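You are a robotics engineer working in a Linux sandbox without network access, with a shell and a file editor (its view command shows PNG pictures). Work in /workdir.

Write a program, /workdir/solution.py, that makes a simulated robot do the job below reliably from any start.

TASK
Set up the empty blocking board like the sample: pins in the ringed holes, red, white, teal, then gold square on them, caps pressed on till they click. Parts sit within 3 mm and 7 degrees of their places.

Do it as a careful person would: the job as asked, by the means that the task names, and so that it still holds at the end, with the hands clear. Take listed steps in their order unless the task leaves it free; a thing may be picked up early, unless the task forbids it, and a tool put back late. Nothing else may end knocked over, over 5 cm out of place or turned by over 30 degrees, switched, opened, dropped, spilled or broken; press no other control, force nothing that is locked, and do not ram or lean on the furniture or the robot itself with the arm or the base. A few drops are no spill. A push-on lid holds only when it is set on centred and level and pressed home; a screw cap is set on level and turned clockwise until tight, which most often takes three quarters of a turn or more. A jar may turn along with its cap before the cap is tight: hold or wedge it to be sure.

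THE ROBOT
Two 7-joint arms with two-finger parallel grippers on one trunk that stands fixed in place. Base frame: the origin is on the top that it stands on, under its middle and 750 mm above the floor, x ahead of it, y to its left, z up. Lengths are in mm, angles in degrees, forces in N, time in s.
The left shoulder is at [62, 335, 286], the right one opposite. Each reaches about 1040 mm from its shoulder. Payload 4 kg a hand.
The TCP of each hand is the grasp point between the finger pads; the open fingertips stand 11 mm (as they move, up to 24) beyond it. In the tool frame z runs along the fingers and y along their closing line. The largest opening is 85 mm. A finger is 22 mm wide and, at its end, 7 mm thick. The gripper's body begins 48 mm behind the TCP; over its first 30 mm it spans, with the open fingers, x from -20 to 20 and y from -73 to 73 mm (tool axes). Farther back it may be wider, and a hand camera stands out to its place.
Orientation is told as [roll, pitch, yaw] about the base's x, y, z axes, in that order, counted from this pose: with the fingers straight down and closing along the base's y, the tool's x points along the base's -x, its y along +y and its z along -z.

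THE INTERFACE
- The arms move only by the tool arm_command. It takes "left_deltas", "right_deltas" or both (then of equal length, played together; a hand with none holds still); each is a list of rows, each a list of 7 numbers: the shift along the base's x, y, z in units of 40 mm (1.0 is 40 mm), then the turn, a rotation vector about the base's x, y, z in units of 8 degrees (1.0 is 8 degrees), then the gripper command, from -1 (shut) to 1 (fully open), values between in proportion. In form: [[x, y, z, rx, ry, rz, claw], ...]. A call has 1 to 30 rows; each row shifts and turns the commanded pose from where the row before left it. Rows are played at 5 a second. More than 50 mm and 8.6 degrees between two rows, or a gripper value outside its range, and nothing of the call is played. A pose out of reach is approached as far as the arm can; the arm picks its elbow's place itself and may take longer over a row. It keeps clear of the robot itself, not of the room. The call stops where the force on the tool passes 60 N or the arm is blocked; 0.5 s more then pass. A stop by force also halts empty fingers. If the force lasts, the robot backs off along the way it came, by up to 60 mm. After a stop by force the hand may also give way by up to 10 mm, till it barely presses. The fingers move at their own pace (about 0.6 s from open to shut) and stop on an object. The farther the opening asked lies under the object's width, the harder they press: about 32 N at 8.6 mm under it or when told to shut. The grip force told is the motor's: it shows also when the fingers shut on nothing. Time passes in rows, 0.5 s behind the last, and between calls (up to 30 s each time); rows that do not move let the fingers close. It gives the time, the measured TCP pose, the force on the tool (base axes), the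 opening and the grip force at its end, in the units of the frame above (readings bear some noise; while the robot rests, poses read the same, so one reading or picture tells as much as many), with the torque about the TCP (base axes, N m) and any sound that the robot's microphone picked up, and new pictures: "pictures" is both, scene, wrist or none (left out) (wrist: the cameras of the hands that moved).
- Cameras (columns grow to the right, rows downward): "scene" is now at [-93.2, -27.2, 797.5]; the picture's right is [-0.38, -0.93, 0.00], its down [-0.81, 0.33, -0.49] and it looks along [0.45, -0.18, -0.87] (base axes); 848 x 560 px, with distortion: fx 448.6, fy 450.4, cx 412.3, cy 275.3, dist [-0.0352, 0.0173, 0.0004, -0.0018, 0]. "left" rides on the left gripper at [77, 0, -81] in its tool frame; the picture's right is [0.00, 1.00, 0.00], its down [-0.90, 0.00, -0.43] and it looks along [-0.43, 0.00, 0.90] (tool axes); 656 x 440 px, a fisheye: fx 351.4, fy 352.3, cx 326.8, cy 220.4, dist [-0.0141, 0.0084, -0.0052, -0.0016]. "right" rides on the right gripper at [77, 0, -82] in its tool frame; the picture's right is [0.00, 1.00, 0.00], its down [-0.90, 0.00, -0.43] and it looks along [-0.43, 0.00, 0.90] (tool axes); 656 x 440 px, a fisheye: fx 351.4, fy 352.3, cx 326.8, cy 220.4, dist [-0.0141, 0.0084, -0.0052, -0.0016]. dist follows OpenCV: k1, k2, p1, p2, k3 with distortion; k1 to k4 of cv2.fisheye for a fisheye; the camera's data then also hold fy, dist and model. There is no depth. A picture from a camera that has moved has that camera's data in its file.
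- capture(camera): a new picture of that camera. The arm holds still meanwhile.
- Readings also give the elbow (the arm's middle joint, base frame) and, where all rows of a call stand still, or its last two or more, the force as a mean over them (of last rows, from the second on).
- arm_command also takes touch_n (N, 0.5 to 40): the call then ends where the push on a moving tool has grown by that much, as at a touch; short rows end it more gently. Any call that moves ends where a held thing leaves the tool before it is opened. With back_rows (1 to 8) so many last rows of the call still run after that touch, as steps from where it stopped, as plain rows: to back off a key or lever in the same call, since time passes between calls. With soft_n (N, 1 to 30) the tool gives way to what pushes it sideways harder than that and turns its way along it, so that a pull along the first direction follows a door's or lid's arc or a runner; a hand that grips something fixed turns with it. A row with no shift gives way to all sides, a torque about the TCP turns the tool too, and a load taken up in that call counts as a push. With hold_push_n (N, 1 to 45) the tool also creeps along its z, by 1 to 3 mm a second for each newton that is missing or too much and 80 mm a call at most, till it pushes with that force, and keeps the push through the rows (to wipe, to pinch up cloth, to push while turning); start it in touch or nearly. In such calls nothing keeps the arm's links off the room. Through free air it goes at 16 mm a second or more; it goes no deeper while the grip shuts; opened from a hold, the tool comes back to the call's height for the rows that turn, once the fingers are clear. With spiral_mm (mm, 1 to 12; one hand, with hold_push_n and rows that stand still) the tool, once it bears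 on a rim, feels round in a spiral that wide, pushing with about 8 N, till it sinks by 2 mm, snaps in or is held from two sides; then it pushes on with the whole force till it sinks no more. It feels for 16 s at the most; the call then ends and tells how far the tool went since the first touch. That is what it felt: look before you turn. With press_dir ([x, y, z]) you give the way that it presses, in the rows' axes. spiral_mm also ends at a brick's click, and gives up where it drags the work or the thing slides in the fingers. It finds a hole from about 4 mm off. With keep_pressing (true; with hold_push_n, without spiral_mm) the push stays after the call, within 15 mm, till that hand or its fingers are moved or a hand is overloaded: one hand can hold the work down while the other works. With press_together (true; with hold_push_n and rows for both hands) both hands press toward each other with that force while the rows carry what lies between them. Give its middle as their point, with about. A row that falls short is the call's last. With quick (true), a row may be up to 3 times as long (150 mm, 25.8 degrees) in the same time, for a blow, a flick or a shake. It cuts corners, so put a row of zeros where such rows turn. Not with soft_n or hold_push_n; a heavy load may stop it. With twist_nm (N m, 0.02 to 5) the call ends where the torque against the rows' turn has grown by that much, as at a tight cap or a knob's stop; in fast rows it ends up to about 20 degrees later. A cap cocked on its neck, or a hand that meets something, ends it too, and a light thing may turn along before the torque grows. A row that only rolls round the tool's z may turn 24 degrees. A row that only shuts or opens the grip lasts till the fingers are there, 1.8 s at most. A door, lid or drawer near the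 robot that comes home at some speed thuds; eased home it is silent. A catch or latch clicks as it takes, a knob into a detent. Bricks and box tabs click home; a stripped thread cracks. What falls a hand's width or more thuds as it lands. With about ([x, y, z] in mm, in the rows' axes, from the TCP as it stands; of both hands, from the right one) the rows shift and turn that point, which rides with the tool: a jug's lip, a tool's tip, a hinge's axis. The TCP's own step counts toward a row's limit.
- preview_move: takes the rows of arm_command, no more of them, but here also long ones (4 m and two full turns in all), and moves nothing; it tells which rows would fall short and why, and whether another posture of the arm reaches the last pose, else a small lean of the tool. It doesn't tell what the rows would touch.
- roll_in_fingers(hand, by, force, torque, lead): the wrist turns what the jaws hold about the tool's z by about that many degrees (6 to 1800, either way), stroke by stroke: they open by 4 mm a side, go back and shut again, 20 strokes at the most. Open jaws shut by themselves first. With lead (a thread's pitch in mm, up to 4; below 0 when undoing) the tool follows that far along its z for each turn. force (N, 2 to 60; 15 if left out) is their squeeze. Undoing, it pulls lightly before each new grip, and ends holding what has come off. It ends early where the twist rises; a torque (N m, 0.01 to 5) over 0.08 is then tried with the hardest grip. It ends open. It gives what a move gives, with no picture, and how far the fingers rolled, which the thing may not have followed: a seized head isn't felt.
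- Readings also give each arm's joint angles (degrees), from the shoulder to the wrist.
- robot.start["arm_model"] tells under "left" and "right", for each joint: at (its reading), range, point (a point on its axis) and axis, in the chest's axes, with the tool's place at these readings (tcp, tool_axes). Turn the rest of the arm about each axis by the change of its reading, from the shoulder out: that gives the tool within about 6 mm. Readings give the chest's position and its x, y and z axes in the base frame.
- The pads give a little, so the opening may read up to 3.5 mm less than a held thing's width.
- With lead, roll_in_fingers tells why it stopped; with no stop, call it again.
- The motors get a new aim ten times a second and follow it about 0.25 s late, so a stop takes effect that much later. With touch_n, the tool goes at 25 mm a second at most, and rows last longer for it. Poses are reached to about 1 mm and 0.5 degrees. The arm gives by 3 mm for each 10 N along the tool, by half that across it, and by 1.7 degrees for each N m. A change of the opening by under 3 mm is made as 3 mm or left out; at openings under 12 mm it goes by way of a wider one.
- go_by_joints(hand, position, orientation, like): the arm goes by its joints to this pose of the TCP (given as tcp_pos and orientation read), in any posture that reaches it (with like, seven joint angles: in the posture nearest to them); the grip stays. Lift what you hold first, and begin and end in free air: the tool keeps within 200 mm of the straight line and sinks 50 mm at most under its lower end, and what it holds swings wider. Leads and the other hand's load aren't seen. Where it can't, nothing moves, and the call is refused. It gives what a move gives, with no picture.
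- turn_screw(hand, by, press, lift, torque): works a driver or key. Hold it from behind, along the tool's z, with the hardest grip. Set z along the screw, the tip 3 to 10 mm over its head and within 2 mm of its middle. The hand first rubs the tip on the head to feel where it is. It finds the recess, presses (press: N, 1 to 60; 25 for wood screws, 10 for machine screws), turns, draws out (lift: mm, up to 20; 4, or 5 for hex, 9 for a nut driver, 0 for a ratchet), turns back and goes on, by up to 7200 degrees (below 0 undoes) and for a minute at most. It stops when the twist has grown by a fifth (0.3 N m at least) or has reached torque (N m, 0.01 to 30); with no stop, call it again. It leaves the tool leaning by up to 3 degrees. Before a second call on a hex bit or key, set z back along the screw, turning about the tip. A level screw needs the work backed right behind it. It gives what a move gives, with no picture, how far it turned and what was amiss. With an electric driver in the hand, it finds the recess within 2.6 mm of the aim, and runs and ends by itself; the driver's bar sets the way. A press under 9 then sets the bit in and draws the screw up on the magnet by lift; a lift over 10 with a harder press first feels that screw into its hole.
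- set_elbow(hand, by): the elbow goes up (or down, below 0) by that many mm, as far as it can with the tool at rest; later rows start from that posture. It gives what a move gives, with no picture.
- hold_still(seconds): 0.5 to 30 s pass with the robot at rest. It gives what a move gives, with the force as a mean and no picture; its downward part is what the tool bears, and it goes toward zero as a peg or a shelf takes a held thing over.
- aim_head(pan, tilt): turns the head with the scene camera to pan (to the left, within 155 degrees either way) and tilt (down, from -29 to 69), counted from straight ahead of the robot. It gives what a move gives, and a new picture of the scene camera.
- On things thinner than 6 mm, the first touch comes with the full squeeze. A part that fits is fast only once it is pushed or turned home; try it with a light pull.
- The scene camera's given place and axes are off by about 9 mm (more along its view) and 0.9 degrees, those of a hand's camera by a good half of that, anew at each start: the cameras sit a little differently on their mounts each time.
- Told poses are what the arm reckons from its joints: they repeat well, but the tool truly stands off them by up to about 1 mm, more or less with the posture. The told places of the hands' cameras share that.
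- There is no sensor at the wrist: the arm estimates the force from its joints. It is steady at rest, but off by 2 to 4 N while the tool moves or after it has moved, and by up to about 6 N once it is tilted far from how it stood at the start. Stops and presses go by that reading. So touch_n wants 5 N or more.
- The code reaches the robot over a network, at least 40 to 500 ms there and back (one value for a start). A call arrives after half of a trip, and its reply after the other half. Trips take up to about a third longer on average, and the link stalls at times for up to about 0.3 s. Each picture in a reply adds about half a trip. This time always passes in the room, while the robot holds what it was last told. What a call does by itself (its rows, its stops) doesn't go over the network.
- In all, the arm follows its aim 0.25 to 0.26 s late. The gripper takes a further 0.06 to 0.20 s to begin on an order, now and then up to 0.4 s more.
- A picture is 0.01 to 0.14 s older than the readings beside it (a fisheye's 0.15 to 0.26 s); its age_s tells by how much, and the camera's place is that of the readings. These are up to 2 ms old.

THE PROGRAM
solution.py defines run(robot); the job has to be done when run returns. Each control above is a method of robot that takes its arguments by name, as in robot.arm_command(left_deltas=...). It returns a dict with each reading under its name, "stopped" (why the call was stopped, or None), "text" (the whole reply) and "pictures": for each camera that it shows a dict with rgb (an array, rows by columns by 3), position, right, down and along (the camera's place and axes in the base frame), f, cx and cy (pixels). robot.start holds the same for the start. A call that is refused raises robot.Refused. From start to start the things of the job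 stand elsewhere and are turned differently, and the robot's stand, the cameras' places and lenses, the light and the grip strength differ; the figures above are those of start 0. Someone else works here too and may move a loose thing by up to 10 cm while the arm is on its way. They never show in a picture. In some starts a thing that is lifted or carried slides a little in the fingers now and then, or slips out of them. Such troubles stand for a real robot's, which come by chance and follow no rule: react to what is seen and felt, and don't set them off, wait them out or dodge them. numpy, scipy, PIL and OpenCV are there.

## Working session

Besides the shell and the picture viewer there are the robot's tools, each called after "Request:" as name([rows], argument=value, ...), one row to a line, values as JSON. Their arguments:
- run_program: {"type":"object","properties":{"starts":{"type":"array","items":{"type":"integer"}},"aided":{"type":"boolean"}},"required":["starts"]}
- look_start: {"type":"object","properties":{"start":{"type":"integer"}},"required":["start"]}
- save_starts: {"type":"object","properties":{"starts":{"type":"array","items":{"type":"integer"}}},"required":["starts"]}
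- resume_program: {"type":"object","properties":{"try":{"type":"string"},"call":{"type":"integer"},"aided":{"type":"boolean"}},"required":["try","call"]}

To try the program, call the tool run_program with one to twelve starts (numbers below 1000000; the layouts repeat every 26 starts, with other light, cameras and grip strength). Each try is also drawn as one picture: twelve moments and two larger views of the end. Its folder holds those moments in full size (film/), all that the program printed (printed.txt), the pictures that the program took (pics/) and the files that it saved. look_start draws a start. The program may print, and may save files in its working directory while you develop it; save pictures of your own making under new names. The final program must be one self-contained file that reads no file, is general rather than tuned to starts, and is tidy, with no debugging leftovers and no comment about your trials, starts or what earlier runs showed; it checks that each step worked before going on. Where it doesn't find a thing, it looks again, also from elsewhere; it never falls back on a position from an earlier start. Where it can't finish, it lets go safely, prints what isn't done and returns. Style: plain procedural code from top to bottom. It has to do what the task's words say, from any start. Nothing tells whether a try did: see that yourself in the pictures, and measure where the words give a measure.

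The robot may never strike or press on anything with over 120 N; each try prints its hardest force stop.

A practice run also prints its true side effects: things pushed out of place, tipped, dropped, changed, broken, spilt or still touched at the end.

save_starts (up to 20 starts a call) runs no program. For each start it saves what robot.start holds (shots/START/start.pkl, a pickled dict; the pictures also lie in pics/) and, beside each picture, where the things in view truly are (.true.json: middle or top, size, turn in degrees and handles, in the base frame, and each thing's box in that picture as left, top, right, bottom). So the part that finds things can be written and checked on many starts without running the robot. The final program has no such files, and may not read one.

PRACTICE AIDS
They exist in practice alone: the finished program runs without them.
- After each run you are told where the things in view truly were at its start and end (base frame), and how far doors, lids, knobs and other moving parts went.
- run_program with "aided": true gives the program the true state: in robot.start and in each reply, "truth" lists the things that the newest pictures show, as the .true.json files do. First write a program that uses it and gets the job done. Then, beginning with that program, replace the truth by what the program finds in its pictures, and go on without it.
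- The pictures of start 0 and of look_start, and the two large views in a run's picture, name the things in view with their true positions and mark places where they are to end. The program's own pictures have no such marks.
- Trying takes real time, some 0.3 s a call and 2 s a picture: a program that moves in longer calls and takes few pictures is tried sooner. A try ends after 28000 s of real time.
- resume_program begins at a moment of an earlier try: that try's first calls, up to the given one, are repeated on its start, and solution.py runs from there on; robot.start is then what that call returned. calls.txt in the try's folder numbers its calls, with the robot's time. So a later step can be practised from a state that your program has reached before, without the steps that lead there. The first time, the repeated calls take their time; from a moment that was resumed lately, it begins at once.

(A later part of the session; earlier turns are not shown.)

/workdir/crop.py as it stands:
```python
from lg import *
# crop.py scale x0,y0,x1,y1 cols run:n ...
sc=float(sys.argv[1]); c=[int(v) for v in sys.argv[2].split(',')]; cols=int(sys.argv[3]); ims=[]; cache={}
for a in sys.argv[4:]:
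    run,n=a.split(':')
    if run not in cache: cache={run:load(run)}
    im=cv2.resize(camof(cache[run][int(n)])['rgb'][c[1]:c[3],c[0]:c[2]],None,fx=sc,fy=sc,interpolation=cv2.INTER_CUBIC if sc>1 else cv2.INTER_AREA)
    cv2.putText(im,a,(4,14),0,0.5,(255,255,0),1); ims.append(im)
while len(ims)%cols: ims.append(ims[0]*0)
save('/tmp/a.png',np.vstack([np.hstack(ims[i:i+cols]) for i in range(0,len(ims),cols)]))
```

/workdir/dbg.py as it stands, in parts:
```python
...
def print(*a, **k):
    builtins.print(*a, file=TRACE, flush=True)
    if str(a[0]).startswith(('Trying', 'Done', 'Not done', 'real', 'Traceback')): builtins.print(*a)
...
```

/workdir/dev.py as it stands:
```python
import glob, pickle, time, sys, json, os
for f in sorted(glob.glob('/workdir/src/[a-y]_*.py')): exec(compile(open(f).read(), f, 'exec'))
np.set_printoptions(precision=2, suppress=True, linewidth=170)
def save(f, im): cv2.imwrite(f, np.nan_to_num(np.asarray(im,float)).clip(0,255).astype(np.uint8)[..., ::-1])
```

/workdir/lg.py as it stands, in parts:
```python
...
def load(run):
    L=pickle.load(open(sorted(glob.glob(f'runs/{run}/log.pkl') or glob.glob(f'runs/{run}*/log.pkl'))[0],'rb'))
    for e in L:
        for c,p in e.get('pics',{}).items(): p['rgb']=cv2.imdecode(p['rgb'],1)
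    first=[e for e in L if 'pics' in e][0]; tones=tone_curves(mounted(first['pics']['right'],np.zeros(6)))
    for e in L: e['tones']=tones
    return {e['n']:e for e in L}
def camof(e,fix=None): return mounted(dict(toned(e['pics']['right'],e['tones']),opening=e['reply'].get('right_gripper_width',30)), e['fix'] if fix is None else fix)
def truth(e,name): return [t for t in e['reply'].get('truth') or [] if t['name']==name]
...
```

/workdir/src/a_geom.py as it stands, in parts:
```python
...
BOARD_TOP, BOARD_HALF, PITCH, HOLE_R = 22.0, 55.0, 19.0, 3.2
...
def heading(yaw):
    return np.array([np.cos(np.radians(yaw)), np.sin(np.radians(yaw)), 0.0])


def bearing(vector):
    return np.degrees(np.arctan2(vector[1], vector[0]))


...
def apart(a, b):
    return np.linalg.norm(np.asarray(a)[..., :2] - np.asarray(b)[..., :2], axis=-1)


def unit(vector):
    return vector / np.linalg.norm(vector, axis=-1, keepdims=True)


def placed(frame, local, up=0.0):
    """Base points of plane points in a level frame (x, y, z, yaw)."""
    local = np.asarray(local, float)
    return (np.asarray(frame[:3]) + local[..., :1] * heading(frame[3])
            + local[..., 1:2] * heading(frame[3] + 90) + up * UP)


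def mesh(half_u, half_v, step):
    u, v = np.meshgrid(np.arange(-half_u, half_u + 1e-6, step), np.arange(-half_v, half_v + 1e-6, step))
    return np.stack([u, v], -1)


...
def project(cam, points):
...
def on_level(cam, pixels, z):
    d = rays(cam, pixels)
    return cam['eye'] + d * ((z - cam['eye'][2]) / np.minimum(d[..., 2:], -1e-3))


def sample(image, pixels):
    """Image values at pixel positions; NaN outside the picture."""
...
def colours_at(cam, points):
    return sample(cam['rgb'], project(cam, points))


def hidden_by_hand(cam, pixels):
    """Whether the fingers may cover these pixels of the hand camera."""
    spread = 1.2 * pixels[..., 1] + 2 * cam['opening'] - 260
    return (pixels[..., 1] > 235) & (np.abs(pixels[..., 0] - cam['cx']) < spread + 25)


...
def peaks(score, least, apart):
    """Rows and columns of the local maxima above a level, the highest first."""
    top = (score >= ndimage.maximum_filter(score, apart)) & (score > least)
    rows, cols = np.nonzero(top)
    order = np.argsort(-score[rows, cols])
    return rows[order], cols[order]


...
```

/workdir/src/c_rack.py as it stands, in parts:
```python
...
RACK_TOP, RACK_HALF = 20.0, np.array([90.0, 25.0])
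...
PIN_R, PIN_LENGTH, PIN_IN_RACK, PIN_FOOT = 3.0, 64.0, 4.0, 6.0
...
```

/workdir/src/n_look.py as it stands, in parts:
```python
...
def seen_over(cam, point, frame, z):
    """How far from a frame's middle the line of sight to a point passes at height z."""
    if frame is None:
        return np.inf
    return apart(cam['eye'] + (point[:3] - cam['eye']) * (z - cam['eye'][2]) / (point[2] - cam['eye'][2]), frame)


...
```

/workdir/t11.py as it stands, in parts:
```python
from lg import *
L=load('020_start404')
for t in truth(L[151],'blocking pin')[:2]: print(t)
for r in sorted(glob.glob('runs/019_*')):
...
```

```bash
cd /workdir && cat > src/f_rod.py <<'E'


# -------------------------------------------------------------- a loose pin

ROD_ALONG = np.arange(-44.0, 45.0, 4.0)
ROD_ACROSS = np.array([-5.5, -4.5, -2.0, -1.0, 0.0, 1.0, 2.0, 4.5, 5.5])
ROD_WEIGHTS = np.select([np.abs(ROD_ALONG) < 30, np.abs(ROD_ALONG) > 34], [1 / 15, -0.4 / 6])


def rod_contrast(profiles):
    """How much the core of each colour profile across a rod stands out from both its flanks, up to 1."""
    left, right = profiles[..., :2, :].mean(-2), profiles[..., -2:, :].mean(-2)
    off = [np.linalg.norm(profiles[..., 2:-2, :] - flank[..., None, :], axis=-1) for flank in (left, right)]
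    stands_out = np.minimum(*off).mean(-1) - 0.25 * np.linalg.norm(left - right, axis=-1)
    return np.tanh(np.maximum(np.nan_to_num(stands_out), 0) / 35)


def rod_score(cam, middles, axes):
    """How well a picture shows a pin with each of these middles and axes."""
    sides = unit(np.cross(axes, middles - cam['eye']))
    points = (middles[:, None, None] + ROD_ALONG[:, None, None] * axes[:, None, None]
              + ROD_ACROSS[:, None] * sides[:, None, None])
    pixels = project(cam, points)
    return (rod_contrast(sample(cam['rgb'], pixels)) * ~hidden_by_hand(cam, pixels[:, :, 4])) @ ROD_WEIGHTS


def rod_guesses(cam, near, reach):
    """Middles and axes of the pin-like streaks that a picture shows within reach of a place, taken to lie level."""
    found = []
    for yaw in range(0, 180, 5):
        spots = placed([*near, yaw], mesh(reach + 44, reach + 6, 1.0)[:, ::4])
        pixels = project(cam, spots)
        rgb = np.where(hidden_by_hand(cam, pixels)[..., None], np.nan, sample(cam['rgb'], pixels))
        profiles = np.stack([np.roll(rgb, -int(k + 0.5 * np.sign(k)), axis=0) for k in ROD_ACROSS], -2)
        score = ndimage.correlate1d(rod_contrast(profiles), ROD_WEIGHTS, axis=1) * (apart(spots, near) < reach)
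        found += [(score[r, c], spots[r, c], heading(yaw)) for r, c in zip(*peaks(score, 0.2, 9))]
    kept = []
    for _, middle, axis in sorted(found, key=lambda guess: -guess[0]):
        if all(apart(middle, other) > 14 for other, _ in kept):
            kept.append((middle, axis))
    return kept


def fit_rod(cams, eye, middle, axis):
    """The pin that fits the pictures best, near a streak as seen from an eye: its middle, its axis and the fit."""
    sight = unit(middle - eye)
    toward = unit(sight - axis * (sight @ axis))
    z, slope, shift = [a.reshape(-1, 1) for a in np.meshgrid(np.arange(3, 60, 2.5), np.radians(np.arange(-72, 73, 6)),
                                                             np.arange(-16, 17, 8))]
    middles = eye + (middle + shift * axis - eye) * (z - eye[2]) / (middle[2] - eye[2])
    rods = np.c_[middles, np.cos(slope) * axis + np.sin(slope) * toward]
    chance = np.random.default_rng(0)
    for spread in (2.0, 1.4, 1.0, 0.7, 0.5, 0.3, 0.2):
        rods = rods[rods[:, 2] - 0.5 * PIN_LENGTH * np.abs(rods[:, 5]) > -1]
        scores = np.mean([rod_score(cam, rods[:, :3], rods[:, 3:]) for cam in cams], axis=0)
        best = rods[np.argsort(-scores)[:12]]
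        rods = np.repeat(best, 60, axis=0) + spread * chance.normal(size=(720, 6)) * [1, 1, 1, 0.03, 0.03, 0.03]
        rods[:, :3] += 2 * spread * chance.normal(size=(720, 1)) * rods[:, 3:]
        rods[:, 3:] = unit(rods[:, 3:])
    rod = best[np.abs(best[:, 3:] @ best[0, 3:]) > 0.99].mean(0)
    return rod[:3], unit(rod[3:]), scores.max()
E
cat > trod.py <<'E'
from lg import *
sets={'402':[49,108],'403':[50,81,110],'404':[57,86,118,147],'406':[47,76],'408':[48,82,128]}
for s in sys.argv[1:]:
    L=load('020_start'+s); caps=[n for n in L if 'pics' in L[n] and L[n]['name']=='capture']
    for n in sets[s]:
        i=caps.index(n); over=camof(L[n]); close=[camof(L[k]) for k in caps[i+1:i+4]]
        ts=truth(L[caps[i+1]],'blocking pin'); c=on_level(close[0],np.array([close[0]['cx'],close[0]['cy']]),10.)
        t=min(ts,key=lambda t:apart(t['centre'],c)); c=np.array(t['centre'])
        t0=time.time()
        lost=on_level(over,np.array([over['cx'],over['cy']]),10.)
        G=rod_guesses(over,lost,150)
        fix=L[n]['fix']; before=[camof(L[k],fix) for k in caps[:i]]
        print(s,n,'truth',c,t['yaw'],t['tilt'],len(G),round(time.time()-t0,1))
        for k,(m,a) in enumerate(G[:7]):
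            hit=seen_over(over,m,c,c[2])<15
            now=rod_score(over,m[None],a[None])[0]
            line='   %d %s %d sc %.2f %s'%(k,m.round(),bearing(a),now,'HIT' if hit else '')
            if hit or k<3:
                t0=time.time(); mm,aa,q=fit_rod(close+[over],over['eye'],m,a)
                old=np.array([rod_score(b,mm[None],aa[None])[0] for b in before])
                line+='  fit %s yaw %d tilt %d q %.2f old %.2f %.2f (%.1fs)'%((mm-c).round(1),bearing(aa),np.degrees(np.arccos(abs(aa[2]))),q,*np.sort(old)[::-1][:2],time.time()-t0)
                print(line)
E
for s in 402 403 404 406 408; do python3 trod.py $s > /tmp/o$s.txt 2>&1 & done; wait; cat /tmp/o40[23468].txt
```

```text
402 49 truth [ 287. -125.    3.] 44.0 90 57 5.2
   0 [ 355. -165.   10.] 155 sc 0.54   fit [ 73.2 -41.3  29.6] yaw 113 tilt 13 q 0.58 old 0.44 0.43 (3.3s)
   1 [ 377. -186.   10.] 70 sc 0.54   fit [ 91.6 -45.9  26.7] yaw 106 tilt 24 q 0.74 old 0.93 0.48 (3.4s)
   2 [281. -79.  10.] 45 sc 0.51   fit [-11.4  34.   27. ] yaw 30 tilt 42 q 0.63 old 0.17 0.17 (4.8s)
402 108 truth [ 262. -171.    3.] 118.0 90 52 4.6
   0 [ 377. -185.   10.] 65 sc 0.50   fit [114.   -6.4  27.9] yaw 31 tilt 24 q 0.52 old 0.58 0.51 (3.8s)
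   1 [ 345. -159.   10.] 75 sc 0.46   fit [82.7 13.5 34.6] yaw 71 tilt 10 q 0.57 old 0.85 0.46 (4.7s)
   2 [280. -79.  10.] 45 sc 0.49   fit [10.4 78.4 18.8] yaw 59 tilt 52 q 0.51 old 0.63 0.56 (3.7s)
403 50 truth [ 374. -154.    3.] 53.0 90 40 4.4
   0 [ 464. -220.   10.] 140 sc 0.51   fit [ 93.9 -69.3  26. ] yaw 146 tilt 25 q 0.66 old 0.76 0.49 (4.8s)
   1 [ 447. -197.   10.] 45 sc 0.47   fit [ 68.1 -43.2  26.4] yaw 92 tilt 19 q 0.61 old 0.57 0.55 (4.2s)
   2 [ 465. -235.   10.] 50 sc 0.47   fit [ 94.1 -69.8  26.1] yaw -10 tilt 22 q 0.62 old 0.71 0.58 (3.5s)
403 81 truth [ 481. -306.    3.] 6.0 90 47 4.4
   0 [ 481. -306.   10.] 95 sc 0.90 HIT  fit [ 0.5 -1.2  0.6] yaw 93 tilt 89 q 0.91 old 0.04 0.04 (4.4s)
   1 [ 478. -276.   10.] 100 sc 0.57   fit [ 0.4 -1.3  0.8] yaw 94 tilt 87 q 0.91 old 0.04 0.03 (4.0s)
   2 [ 449. -204.   10.] 140 sc 0.53   fit [-33.9 101.9  25.8] yaw 134 tilt 39 q 0.52 old 0.61 0.47 (4.2s)
403 110 truth [ 373. -138.    3.] 45.0 90 43 3.0
   0 [ 480. -309.   10.] 95 sc 0.83   fit [ 107.9 -171.7    6.7] yaw 95 tilt 71 q 0.49 old 0.98 0.96 (1.4s)
   1 [ 440. -205.   10.] 50 sc 0.54   fit [ 68.2 -59.8  28. ] yaw 112 tilt 13 q 0.64 old 0.76 0.57 (1.2s)
   2 [ 443. -253.   10.] 135 sc 0.51   fit [ 57.4 -95.6  46.8] yaw 107 tilt 7 q 0.51 old 0.86 0.79 (1.5s)
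404 57 truth [348. -99.  32.] 46.0 11 49 4.2
   0 [392.  26.  10.] 50 sc 0.64   fit [ 51.5 129.4  -6.7] yaw 57 tilt 51 q 0.55 old 0.12 0.07 (5.2s)
   1 [ 396. -122.   10.] 130 sc 0.54   fit [ 50.2 -27.4   4.5] yaw 135 tilt 16 q 0.71 old 0.65 0.36 (3.6s)
   2 [ 408. -135.   10.] 135 sc 0.49   fit [ 62.  -38.8   5. ] yaw 133 tilt 20 q 0.73 old 0.89 0.43 (3.2s)
404 86 truth [293. -88.   3.] 138.0 90 45 4.2
   0 [389.  23.  10.] 50 sc 0.66   fit [102.3 112.   28.3] yaw 60 tilt 29 q 0.57 old 0.84 0.07 (5.2s)
   1 [ 411. -146.   10.] 40 sc 0.51   fit [118.3 -52.3  28.9] yaw 13 tilt 16 q 0.43 old 0.66 0.60 (4.3s)
   2 [ 388. -115.   10.] 45 sc 0.52   fit [ 93.4 -25.7  28.6] yaw 14 tilt 9 q 0.64 old 0.76 0.69 (3.6s)
404 118 truth [ 410. -177.   25.] -138.0 90 56 1.9
   0 [ 411. -184.   10.] 140 sc 0.83 HIT  fit [-0.5 -4.2 -4.9] yaw 137 tilt 80 q 0.81 old 0.12 0.10 (3.1s)
   1 [ 399. -175.   10.] 150 sc 0.64 HIT  fit [-0.6 -4.3 -4.4] yaw 138 tilt 73 q 0.79 old 0.10 0.09 (2.7s)
   2 [321. -70.  10.] 55 sc 0.65   fit [-88.8  98.1  -4.4] yaw 78 tilt 47 q 0.44 old 0.77 0.67 (1.2s)
404 147 truth [340. -89.  18.] 48.0 61 62 1.5
   0 [340. -91.  10.] 130 sc 0.94 HIT  fit [-0.3 -1.5 -4.9] yaw 128 tilt 65 q 0.82 old 0.21 0.14 (1.2s)
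   1 [ 411. -183.   10.] 130 sc 0.76   fit [ 67.6 -90.6   2.8] yaw 138 tilt 77 q 0.59 old 0.85 0.76 (1.3s)
   2 [393.  28.  10.] 50 sc 0.61   fit [ 55.4 119.3  -6.4] yaw 51 tilt 71 q 0.58 old 0.77 0.72 (1.2s)
406 47 truth [ 420. -145.    3.] 162.0 90 54 4.2
   0 [518. -37.  10.] 85 sc 0.61   fit [ 97.6 110.5  13.5] yaw 82 tilt 73 q 0.56 old 0.27 0.25 (4.4s)
   1 [ 557. -262.   10.] 35 sc 0.57   fit [ 132.6 -119.6    8.4] yaw 31 tilt 86 q 0.41 old 0.53 0.45 (3.8s)
   2 [ 575. -247.   10.] 40 sc 0.56   fit [ 133.4 -119.7    7.2] yaw 31 tilt 85 q 0.41 old 0.53 0.46 (3.4s)
406 76 truth [493. -57.  23.] -45.0 90 44 4.8
   0 [494. -61.  10.] 45 sc 0.68 HIT  fit [ 5.  -2.   1.7] yaw 45 tilt 85 q 0.79 old 0.14 0.12 (3.6s)
   1 [505. -51.  10.] 59 sc 0.38 HIT  fit [9.9 2.6 3.6] yaw 53 tilt 63 q 0.68 old 0.19 0.17 (2.9s)
   2 [550.   0.  10.] 85 sc 0.46   fit [53.1 53.1 18.2] yaw 133 tilt 0 q 0.87 old 0.89 0.84 (4.2s)
408 48 truth [ 353. -240.    3.] 152.0 90 51 4.9
   0 [ 411. -241.   10.] 85 sc 0.54   fit [56.8 -9.7 28.5] yaw -168 tilt 1 q 0.75 old 0.75 0.51 (4.0s)
   1 [ 443. -216.   10.] 175 sc 0.55   fit [95.8 22.7 27.6] yaw -163 tilt 19 q 0.71 old 0.63 0.63 (3.7s)
   2 [ 420. -252.   10.] 175 sc 0.51   fit [ 62.  -11.   17.5] yaw 172 tilt 89 q 0.57 old 0.52 0.45 (5.1s)
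408 82 truth [ 509. -297.    3.] 121.0 90 44 5.3
   0 [ 508. -295.   10.] 35 sc 0.98 HIT  fit [ 2.3  2.8 -0.9] yaw 33 tilt 88 q 0.83 old 0.07 0.06 (4.4s)
   1 [ 547. -275.   10.] 45 sc 0.58   fit [18.3 10.4 41.5] yaw 17 tilt 23 q 0.49 old 0.11 0.08 (3.5s)
   2 [ 487. -312.   10.] 45 sc 0.49   fit [ 2.3  2.8 -1.1] yaw 33 tilt 89 q 0.83 old 0.06 0.06 (3.4s)
408 128 truth [ 394. -232.   25.] 66.0 90 54 2.1
   0 [ 507. -295.   10.] 29 sc 0.97   fit [113.7 -62.4 -19.9] yaw 32 tilt 87 q 0.99 old 0.99 0.98 (2.7s)
   1 [ 404. -242.   10.] 155 sc 0.66 HIT  fit [ 9.8 -9.3 -1.7] yaw 156 tilt 87 q 0.78 old 0.23 0.23 (2.3s)
   2 [ 447. -254.   10.] 125 sc 0.55   fit [ 53.7 -26.8  13.1] yaw 105 tilt 16 q 0.69 old 0.58 0.52 (1.5s)
```

```bash
cd /workdir && python3 crop.py 1.3 130,40,530,360 3 020_start402:49 020_start402:108 020_start403:50 020_start403:110 020_start404:86 020_start408:48
```

```text
(no output)
```

View /tmp/a.png

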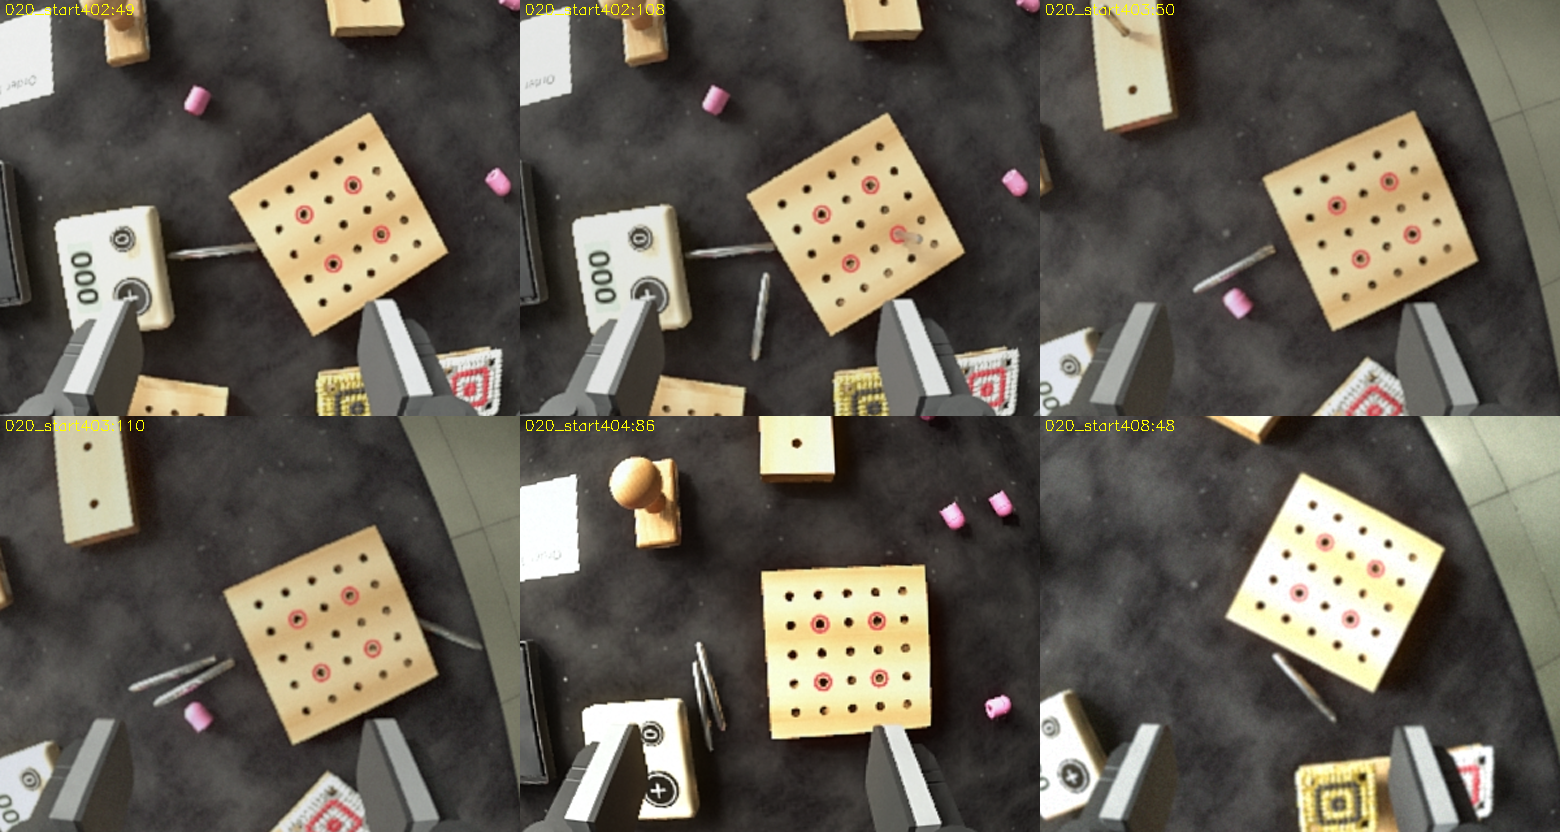

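```bash
cd /workdir && cat > src/f_rod.py <<'E'


# -------------------------------------------------------------- a loose pin

ROD_ALONG = np.arange(-44.0, 45.0, 4.0)
ROD_ACROSS = np.array([-6, -5, -2, -1, 0, 1, 2, 5, 6])
ROD_WEIGHTS = np.select([np.abs(ROD_ALONG) < 30, np.abs(ROD_ALONG) > 34], [1 / 15, -0.4 / 6])


def rod_contrast(profiles):
    """For rows of colour profiles across a rod: how much their core stands out from both flanks without a break."""
    left, right = profiles[..., :2, :].mean(-2), profiles[..., -2:, :].mean(-2)
    off = [np.linalg.norm(profiles[..., 2:-2, :] - flank[..., None, :], axis=-1) for flank in (left, right)]
    stands_out = np.minimum(*off).mean(-1) - 0.25 * np.linalg.norm(left - right, axis=-1)
    return ndimage.grey_opening(np.tanh(np.maximum(np.nan_to_num(stands_out), 0) / 35), (1, 3))


def rod_score(cam, rods):
    """How well a picture shows each of these pins (middle, axis), up to 1."""
    sides = np.cross(rods[:, 3:], unit(rods[:, :3] - cam['eye']))
    points = (rods[:, None, None, :3] + ROD_ALONG[:, None, None] * rods[:, None, None, 3:]
              + ROD_ACROSS[:, None] * unit(sides)[:, None, None])
    return rod_contrast(colours_at(cam, points)) @ ROD_WEIGHTS * np.minimum(np.linalg.norm(sides, axis=1) / 0.6, 1)


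def rod_guesses(cam, near, reach):
    """Middles and axes of the pin-like streaks that a picture shows within reach of a place, taken to lie level."""
    found = []
    for yaw in range(0, 180, 5):
        spots = placed([near[0], near[1], 10.0, yaw], mesh(reach + 44, reach + 6, 1.0)[:, ::4])
        pixels = project(cam, spots)
        rgb = np.where(hidden_by_hand(cam, pixels)[..., None], np.nan, sample(cam['rgb'], pixels))
        contrast = rod_contrast(np.stack([np.roll(rgb, -k, axis=0) for k in ROD_ACROSS], -2))
        score = ndimage.correlate1d(contrast, ROD_WEIGHTS, axis=1) * (apart(spots, near) < reach)
        found += [(score[r, c], spots[r, c], heading(yaw)) for r, c in zip(*peaks(score, 0.2, 9))]
    kept = []
    for score, middle, axis in sorted(found, key=lambda guess: -guess[0]):
        if all(apart(middle, other) > 30 for other, *_ in kept):
            kept.append((middle, axis, score))
    return kept


def best_rod(cams, rods, freedom):
    """The pin that fits the pictures best, found by jittering the best of some, and that fit."""
    chance = np.random.default_rng(0)
    for spread in (2.0, 1.4, 1.0, 0.7, 0.5, 0.3, 0.2):
        scores = np.mean([rod_score(cam, rods) for cam in cams], axis=0)
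        best = rods[np.argsort(-scores)[:10]]
        rods = np.repeat(best, 50, axis=0) + spread * chance.normal(size=(500, 6)) * freedom
        rods[:, 3:] = unit(rods[:, 3:])
        rods[:, :3] += 2 * spread * chance.normal(size=(500, 1)) * rods[:, 3:]
    return best[0], scores.max()


def fit_rod(cams, eye, middle, axis):
    """The pin, lying, leaning or standing, that makes a streak as seen from an eye; and how well it fits the pictures."""
    sight = unit(middle - eye)
    toward = unit(sight - axis * (sight @ axis))
    fits = []
    for heights, slopes, free in ((np.arange(3, 60, 2.5), np.arange(-72, 73, 6), 1), ([PIN_R], [0], 0),
                                  ([RACK_TOP + PIN_R], [0], 0), ([BOARD_TOP + PIN_R], [0], 0)):
        z, slope, shift = [a.reshape(-1, 1) for a in np.meshgrid(heights, np.radians(slopes), np.arange(-16, 17, 8))]
        rods = np.c_[eye + (middle + shift * axis - eye) * (z - eye[2]) / (middle[2] - eye[2]),
                     np.cos(slope) * axis + np.sin(slope) * toward]
        rods = rods[rods[:, 2] > 0.5 * PIN_LENGTH * np.abs(rods[:, 5])]
        fits.append(best_rod(cams, rods, [1, 1, free, 0.03, 0.03, 0.03 * free]))
    return max(fits, key=lambda fit: fit[1] - 0.07 * (fit[0][5] != 0))
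E
cat > trod.py <<'E'
from lg import *
sets={'402':[49,108],'403':[50,81,110],'404':[57,86,118,147],'406':[47,76],'408':[48,82,128]}
import dev
rod_guesses.__globals__['hidden_by_hand']=lambda cam,p:(p[...,1]>265)&(np.abs(p[...,0]-cam['cx'])>40)
for s in sys.argv[1:]:
    L=load('020_start'+s); caps=[n for n in L if 'pics' in L[n] and L[n]['name']=='capture']
    for n in sets[s]:
        i=caps.index(n); over=camof(L[n]); close=[camof(L[k]) for k in caps[i+1:i+4]]
        ts=truth(L[caps[i+1]],'blocking pin'); c=on_level(close[0],np.array([close[0]['cx'],close[0]['cy']]),10.)
        t=min(ts,key=lambda t:apart(t['centre'],c)); c=np.array(t['centre'])
        lost=on_level(over,np.array([over['cx'],over['cy']]),10.)
        G=rod_guesses(over,lost,150)
        fix=L[n]['fix']; before=[camof(L[k],fix) for k in caps[:i]]
        print(s,n,'truth',c,t['yaw'],t['tilt'],len(G))
        for k,(m,a,now) in enumerate(G[:7]):
            hit=seen_over(over,m,c,c[2])<20
            line='   %d %s %d sc %.2f %s'%(k,m[:2].round(),bearing(a),now,'HIT' if hit else '')
            if hit or k<2:
                t0=time.time(); rod,q=fit_rod(close+[over],over['eye'],m,a)
                old=np.array([rod_score(b,rod[None])[0] for b in before])
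                line+='  fit %s yaw %d tilt %d q %.2f old %.2f %.2f'%((rod[:3]-c).round(),bearing(rod[3:]),np.degrees(np.arccos(abs(rod[5]))),q,*np.sort(old)[::-1][:2])
                print(line)
E
for s in 402 403 404 406 408; do python3 trod.py $s > /tmp/o$s.txt 2>&1 & done; wait; cat /tmp/o40[23468].txt
```

```text
402 49 truth [ 287. -125.    3.] 44.0 90 19
Traceback (most recent call last):
  File "/workdir/trod.py", line 19, in <module>
    t0=time.time(); rod,q=fit_rod(close+[over],over['eye'],m,a)
                          ~~~~~~~^^^^^^^^^^^^^^^^^^^^^^^^^^^^^^
  File "/workdir/src/f_rod.py", line 66, in fit_rod
    fits.append(best_rod(cams, rods, [1, 1, free, 0.03, 0.03, 0.03 * free]))
                ~~~~~~~~^^^^^^^^^^^^^^^^^^^^^^^^^^^^^^^^^^^^^^^^^^^^^^^^^^^
  File "/workdir/src/f_rod.py", line 49, in best_rod
    rods = np.repeat(best, 50, axis=0) + spread * chance.normal(size=(500, 6)) * freedom
           ~~~~~~~~~~~~~~~~~~~~~~~~~~~~^~~~~~~~~~~~~~~~~~~~~~~~~~~~~~~~~~~~~~~~~~~~~~~~~
ValueError: operands could not be broadcast together with shapes (250,6) (500,6) 
403 50 truth [ 374. -154.    3.] 53.0 90 15
Traceback (most recent call last):
  File "/workdir/trod.py", line 19, in <module>
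    t0=time.time(); rod,q=fit_rod(close+[over],over['eye'],m,a)
                          ~~~~~~~^^^^^^^^^^^^^^^^^^^^^^^^^^^^^^
  File "/workdir/src/f_rod.py", line 66, in fit_rod
    fits.append(best_rod(cams, rods, [1, 1, free, 0.03, 0.03, 0.03 * free]))
                ~~~~~~~~^^^^^^^^^^^^^^^^^^^^^^^^^^^^^^^^^^^^^^^^^^^^^^^^^^^
  File "/workdir/src/f_rod.py", line 49, in best_rod
    rods = np.repeat(best, 50, axis=0) + spread * chance.normal(size=(500, 6)) * freedom
           ~~~~~~~~~~~~~~~~~~~~~~~~~~~~^~~~~~~~~~~~~~~~~~~~~~~~~~~~~~~~~~~~~~~~~~~~~~~~~
ValueError: operands could not be broadcast together with shapes (250,6) (500,6) 
404 57 truth [348. -99.  32.] 46.0 11 13
Traceback (most recent call last):
  File "/workdir/trod.py", line 19, in <module>
    t0=time.time(); rod,q=fit_rod(close+[over],over['eye'],m,a)
                          ~~~~~~~^^^^^^^^^^^^^^^^^^^^^^^^^^^^^^
  File "/workdir/src/f_rod.py", line 66, in fit_rod
    fits.append(best_rod(cams, rods, [1, 1, free, 0.03, 0.03, 0.03 * free]))
                ~~~~~~~~^^^^^^^^^^^^^^^^^^^^^^^^^^^^^^^^^^^^^^^^^^^^^^^^^^^
  File "/workdir/src/f_rod.py", line 49, in best_rod
    rods = np.repeat(best, 50, axis=0) + spread * chance.normal(size=(500, 6)) * freedom
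           ~~~~~~~~~~~~~~~~~~~~~~~~~~~~^~~~~~~~~~~~~~~~~~~~~~~~~~~~~~~~~~~~~~~~~~~~~~~~~
ValueError: operands could not be broadcast together with shapes (250,6) (500,6) 
406 47 truth [ 420. -145.    3.] 162.0 90 15
Traceback (most recent call last):
  File "/workdir/trod.py", line 19, in <module>
    t0=time.time(); rod,q=fit_rod(close+[over],over['eye'],m,a)
                          ~~~~~~~^^^^^^^^^^^^^^^^^^^^^^^^^^^^^^
  File "/workdir/src/f_rod.py", line 66, in fit_rod
    fits.append(best_rod(cams, rods, [1, 1, free, 0.03, 0.03, 0.03 * free]))
                ~~~~~~~~^^^^^^^^^^^^^^^^^^^^^^^^^^^^^^^^^^^^^^^^^^^^^^^^^^^
  File "/workdir/src/f_rod.py", line 49, in best_rod
    rods = np.repeat(best, 50, axis=0) + spread * chance.normal(size=(500, 6)) * freedom
           ~~~~~~~~~~~~~~~~~~~~~~~~~~~~^~~~~~~~~~~~~~~~~~~~~~~~~~~~~~~~~~~~~~~~~~~~~~~~~
ValueError: operands could not be broadcast together with shapes (250,6) (500,6) 
408 48 truth [ 353. -240.    3.] 152.0 90 16
Traceback (most recent call last):
  File "/workdir/trod.py", line 19, in <module>
    t0=time.time(); rod,q=fit_rod(close+[over],over['eye'],m,a)
                          ~~~~~~~^^^^^^^^^^^^^^^^^^^^^^^^^^^^^^
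  File "/workdir/src/f_rod.py", line 66, in fit_rod
    fits.append(best_rod(cams, rods, [1, 1, free, 0.03, 0.03, 0.03 * free]))
                ~~~~~~~~^^^^^^^^^^^^^^^^^^^^^^^^^^^^^^^^^^^^^^^^^^^^^^^^^^^
  File "/workdir/src/f_rod.py", line 49, in best_rod
    rods = np.repeat(best, 50, axis=0) + spread * chance.normal(size=(500, 6)) * freedom
           ~~~~~~~~~~~~~~~~~~~~~~~~~~~~^~~~~~~~~~~~~~~~~~~~~~~~~~~~~~~~~~~~~~~~~~~~~~~~~
ValueError: operands could not be broadcast together with shapes (250,6) (500,6) 
```

```bash
cd /workdir && sed -i 's/np.repeat(best, 50, axis=0) + spread/np.resize(best, (500, 6)) + spread/' src/f_rod.py; for s in 402 403 404 406 408; do python3 trod.py $s > /tmp/o$s.txt 2>&1 & done; wait; cat /tmp/o40[23468].txt | head -70
```

```text
402 49 truth [ 287. -125.    3.] 44.0 90 19
   0 [ 286. -124.] 135 sc 0.99 HIT  fit [-3.  1.  0.] yaw 133 tilt 90 q 0.99 old 0.03 0.03
   1 [264. -96.] 45 sc 0.90   fit [-21.  21.  36.] yaw 46 tilt 85 q 0.79 old 0.59 0.59
402 108 truth [ 262. -171.    3.] 118.0 90 20
   0 [ 286. -125.] 135 sc 0.99   fit [23. 46.  0.] yaw 135 tilt 90 q 0.99 old 1.00 0.99
   1 [ 262. -170.] 29 sc 0.99 HIT  fit [-3. -2.  0.] yaw 26 tilt 90 q 0.99 old 0.03 0.03
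403 50 truth [ 374. -154.    3.] 53.0 90 15
   0 [ 378. -155.] 140 sc 0.98 HIT  fit [-3.  1.  0.] yaw 143 tilt 90 q 0.99 old 0.03 0.02
   1 [ 430. -242.] 140 sc 0.51   fit [ 58. -87.  20.] yaw 138 tilt 90 q 0.36 old 0.44 0.42
403 81 truth [ 481. -306.    3.] 6.0 90 20
   0 [ 481. -306.] 95 sc 0.92 HIT  fit [ 1. -2.  0.] yaw 94 tilt 90 q 0.97 old 0.04 0.03
   1 [ 322. -291.] 119 sc 0.80   fit [-154.   17.   20.] yaw 119 tilt 90 q 0.49 old 0.72 0.63
403 110 truth [ 373. -138.    3.] 45.0 90 15
   0 [ 374. -152.] 140 sc 0.98 HIT  fit [  1. -17.   0.] yaw 143 tilt 90 q 0.99 old 1.00 0.99
   1 [ 480. -309.] 95 sc 0.84   fit [ 109. -176.   -4.] yaw 94 tilt 82 q 0.47 old 0.89 0.84
404 57 truth [348. -99.  32.] 46.0 11 13
   0 [402.  38.] 50 sc 0.62   fit [ 45. 123. -11.] yaw 9 tilt 19 q 0.54 old 0.67 0.39
   1 [ 353. -121.] 105 sc 0.49   fit [  6. -19.  -9.] yaw 108 tilt 90 q 0.43 old 0.26 0.26
   5 [340. -84.] 110 sc 0.33 HIT  fit [ 0. -5. -9.] yaw 95 tilt 90 q 0.39 old 0.03 0.02
404 86 truth [293. -88.   3.] 138.0 90 17
   0 [317. -73.] 55 sc 0.80   fit [16.  4.  0.] yaw 53 tilt 90 q 0.97 old 0.06 0.06
   1 [392.  26.] 50 sc 0.64   fit [ 96. 105.  22.] yaw 53 tilt 90 q 0.41 old 0.56 0.48
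   4 [ 304. -101.] 90 sc 0.41 HIT  fit [7. 2. 0.] yaw 71 tilt 90 q 0.65 old 0.04 0.02
404 118 truth [ 410. -177.   25.] -138.0 90 17
   0 [ 411. -184.] 140 sc 0.83 HIT  fit [ 0. -5. -2.] yaw 135 tilt 90 q 0.90 old 0.04 0.03
   1 [319. -74.] 55 sc 0.78   fit [-101.   94.  -22.] yaw 57 tilt 90 q 0.80 old 0.96 0.94
404 147 truth [340. -89.  18.] 48.0 61 17
   0 [341. -91.] 130 sc 0.93 HIT  fit [-2.  1. -8.] yaw 128 tilt 65 q 0.97 old 0.27 0.11
   1 [ 411. -185.] 135 sc 0.91   fit [ 68. -89.   5.] yaw 130 tilt 90 q 0.57 old 0.85 0.72
406 47 truth [ 420. -145.    3.] 162.0 90 15
   0 [ 422. -145.] 75 sc 0.98 HIT  fit [-0.  2.  0.] yaw 69 tilt 90 q 0.99 old 0.01 0.01
   1 [518. -37.] 85 sc 0.67   fit [ 97. 112.  20.] yaw 83 tilt 90 q 0.54 old 0.44 0.31
406 76 truth [493. -57.  23.] -45.0 90 16
   0 [ 420. -141.] 70 sc 0.99   fit [-74. -90. -20.] yaw 73 tilt 90 q 0.99 old 0.98 0.97
   1 [494. -61.] 45 sc 0.83 HIT  fit [ 2. -5.  2.] yaw 44 tilt 90 q 0.95 old 0.05 0.03
408 48 truth [ 353. -240.    3.] 152.0 90 16
   0 [ 353. -238.] 65 sc 0.99 HIT  fit [-1.  0.  0.] yaw 64 tilt 90 q 0.97 old 0.03 0.03
   1 [ 276. -277.] 14 sc 0.60   fit [-67. -35.  23.] yaw 20 tilt 74 q 0.70 old 0.58 0.58
408 82 truth [ 509. -297.    3.] 121.0 90 17
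   0 [ 508. -295.] 35 sc 0.99 HIT  fit [-0.  2.  0.] yaw 31 tilt 90 q 0.98 old 0.04 0.04
   1 [ 547. -275.] 45 sc 0.54   fit [23. 17.  0.] yaw 39 tilt 90 q 0.57 old 0.06 0.04
408 128 truth [ 394. -232.   25.] 66.0 90 18
   0 [ 505. -294.] 35 sc 0.99   fit [116. -63. -22.] yaw 29 tilt 90 q 0.99 old 0.99 0.98
   1 [ 356. -236.] 55 sc 0.94   fit [-43. -10. -22.] yaw 58 tilt 90 q 0.88 old 0.93 0.93
   2 [ 404. -243.] 155 sc 0.67 HIT  fit [ 10. -10.   0.] yaw 155 tilt 90 q 0.83 old 0.22 0.16
```

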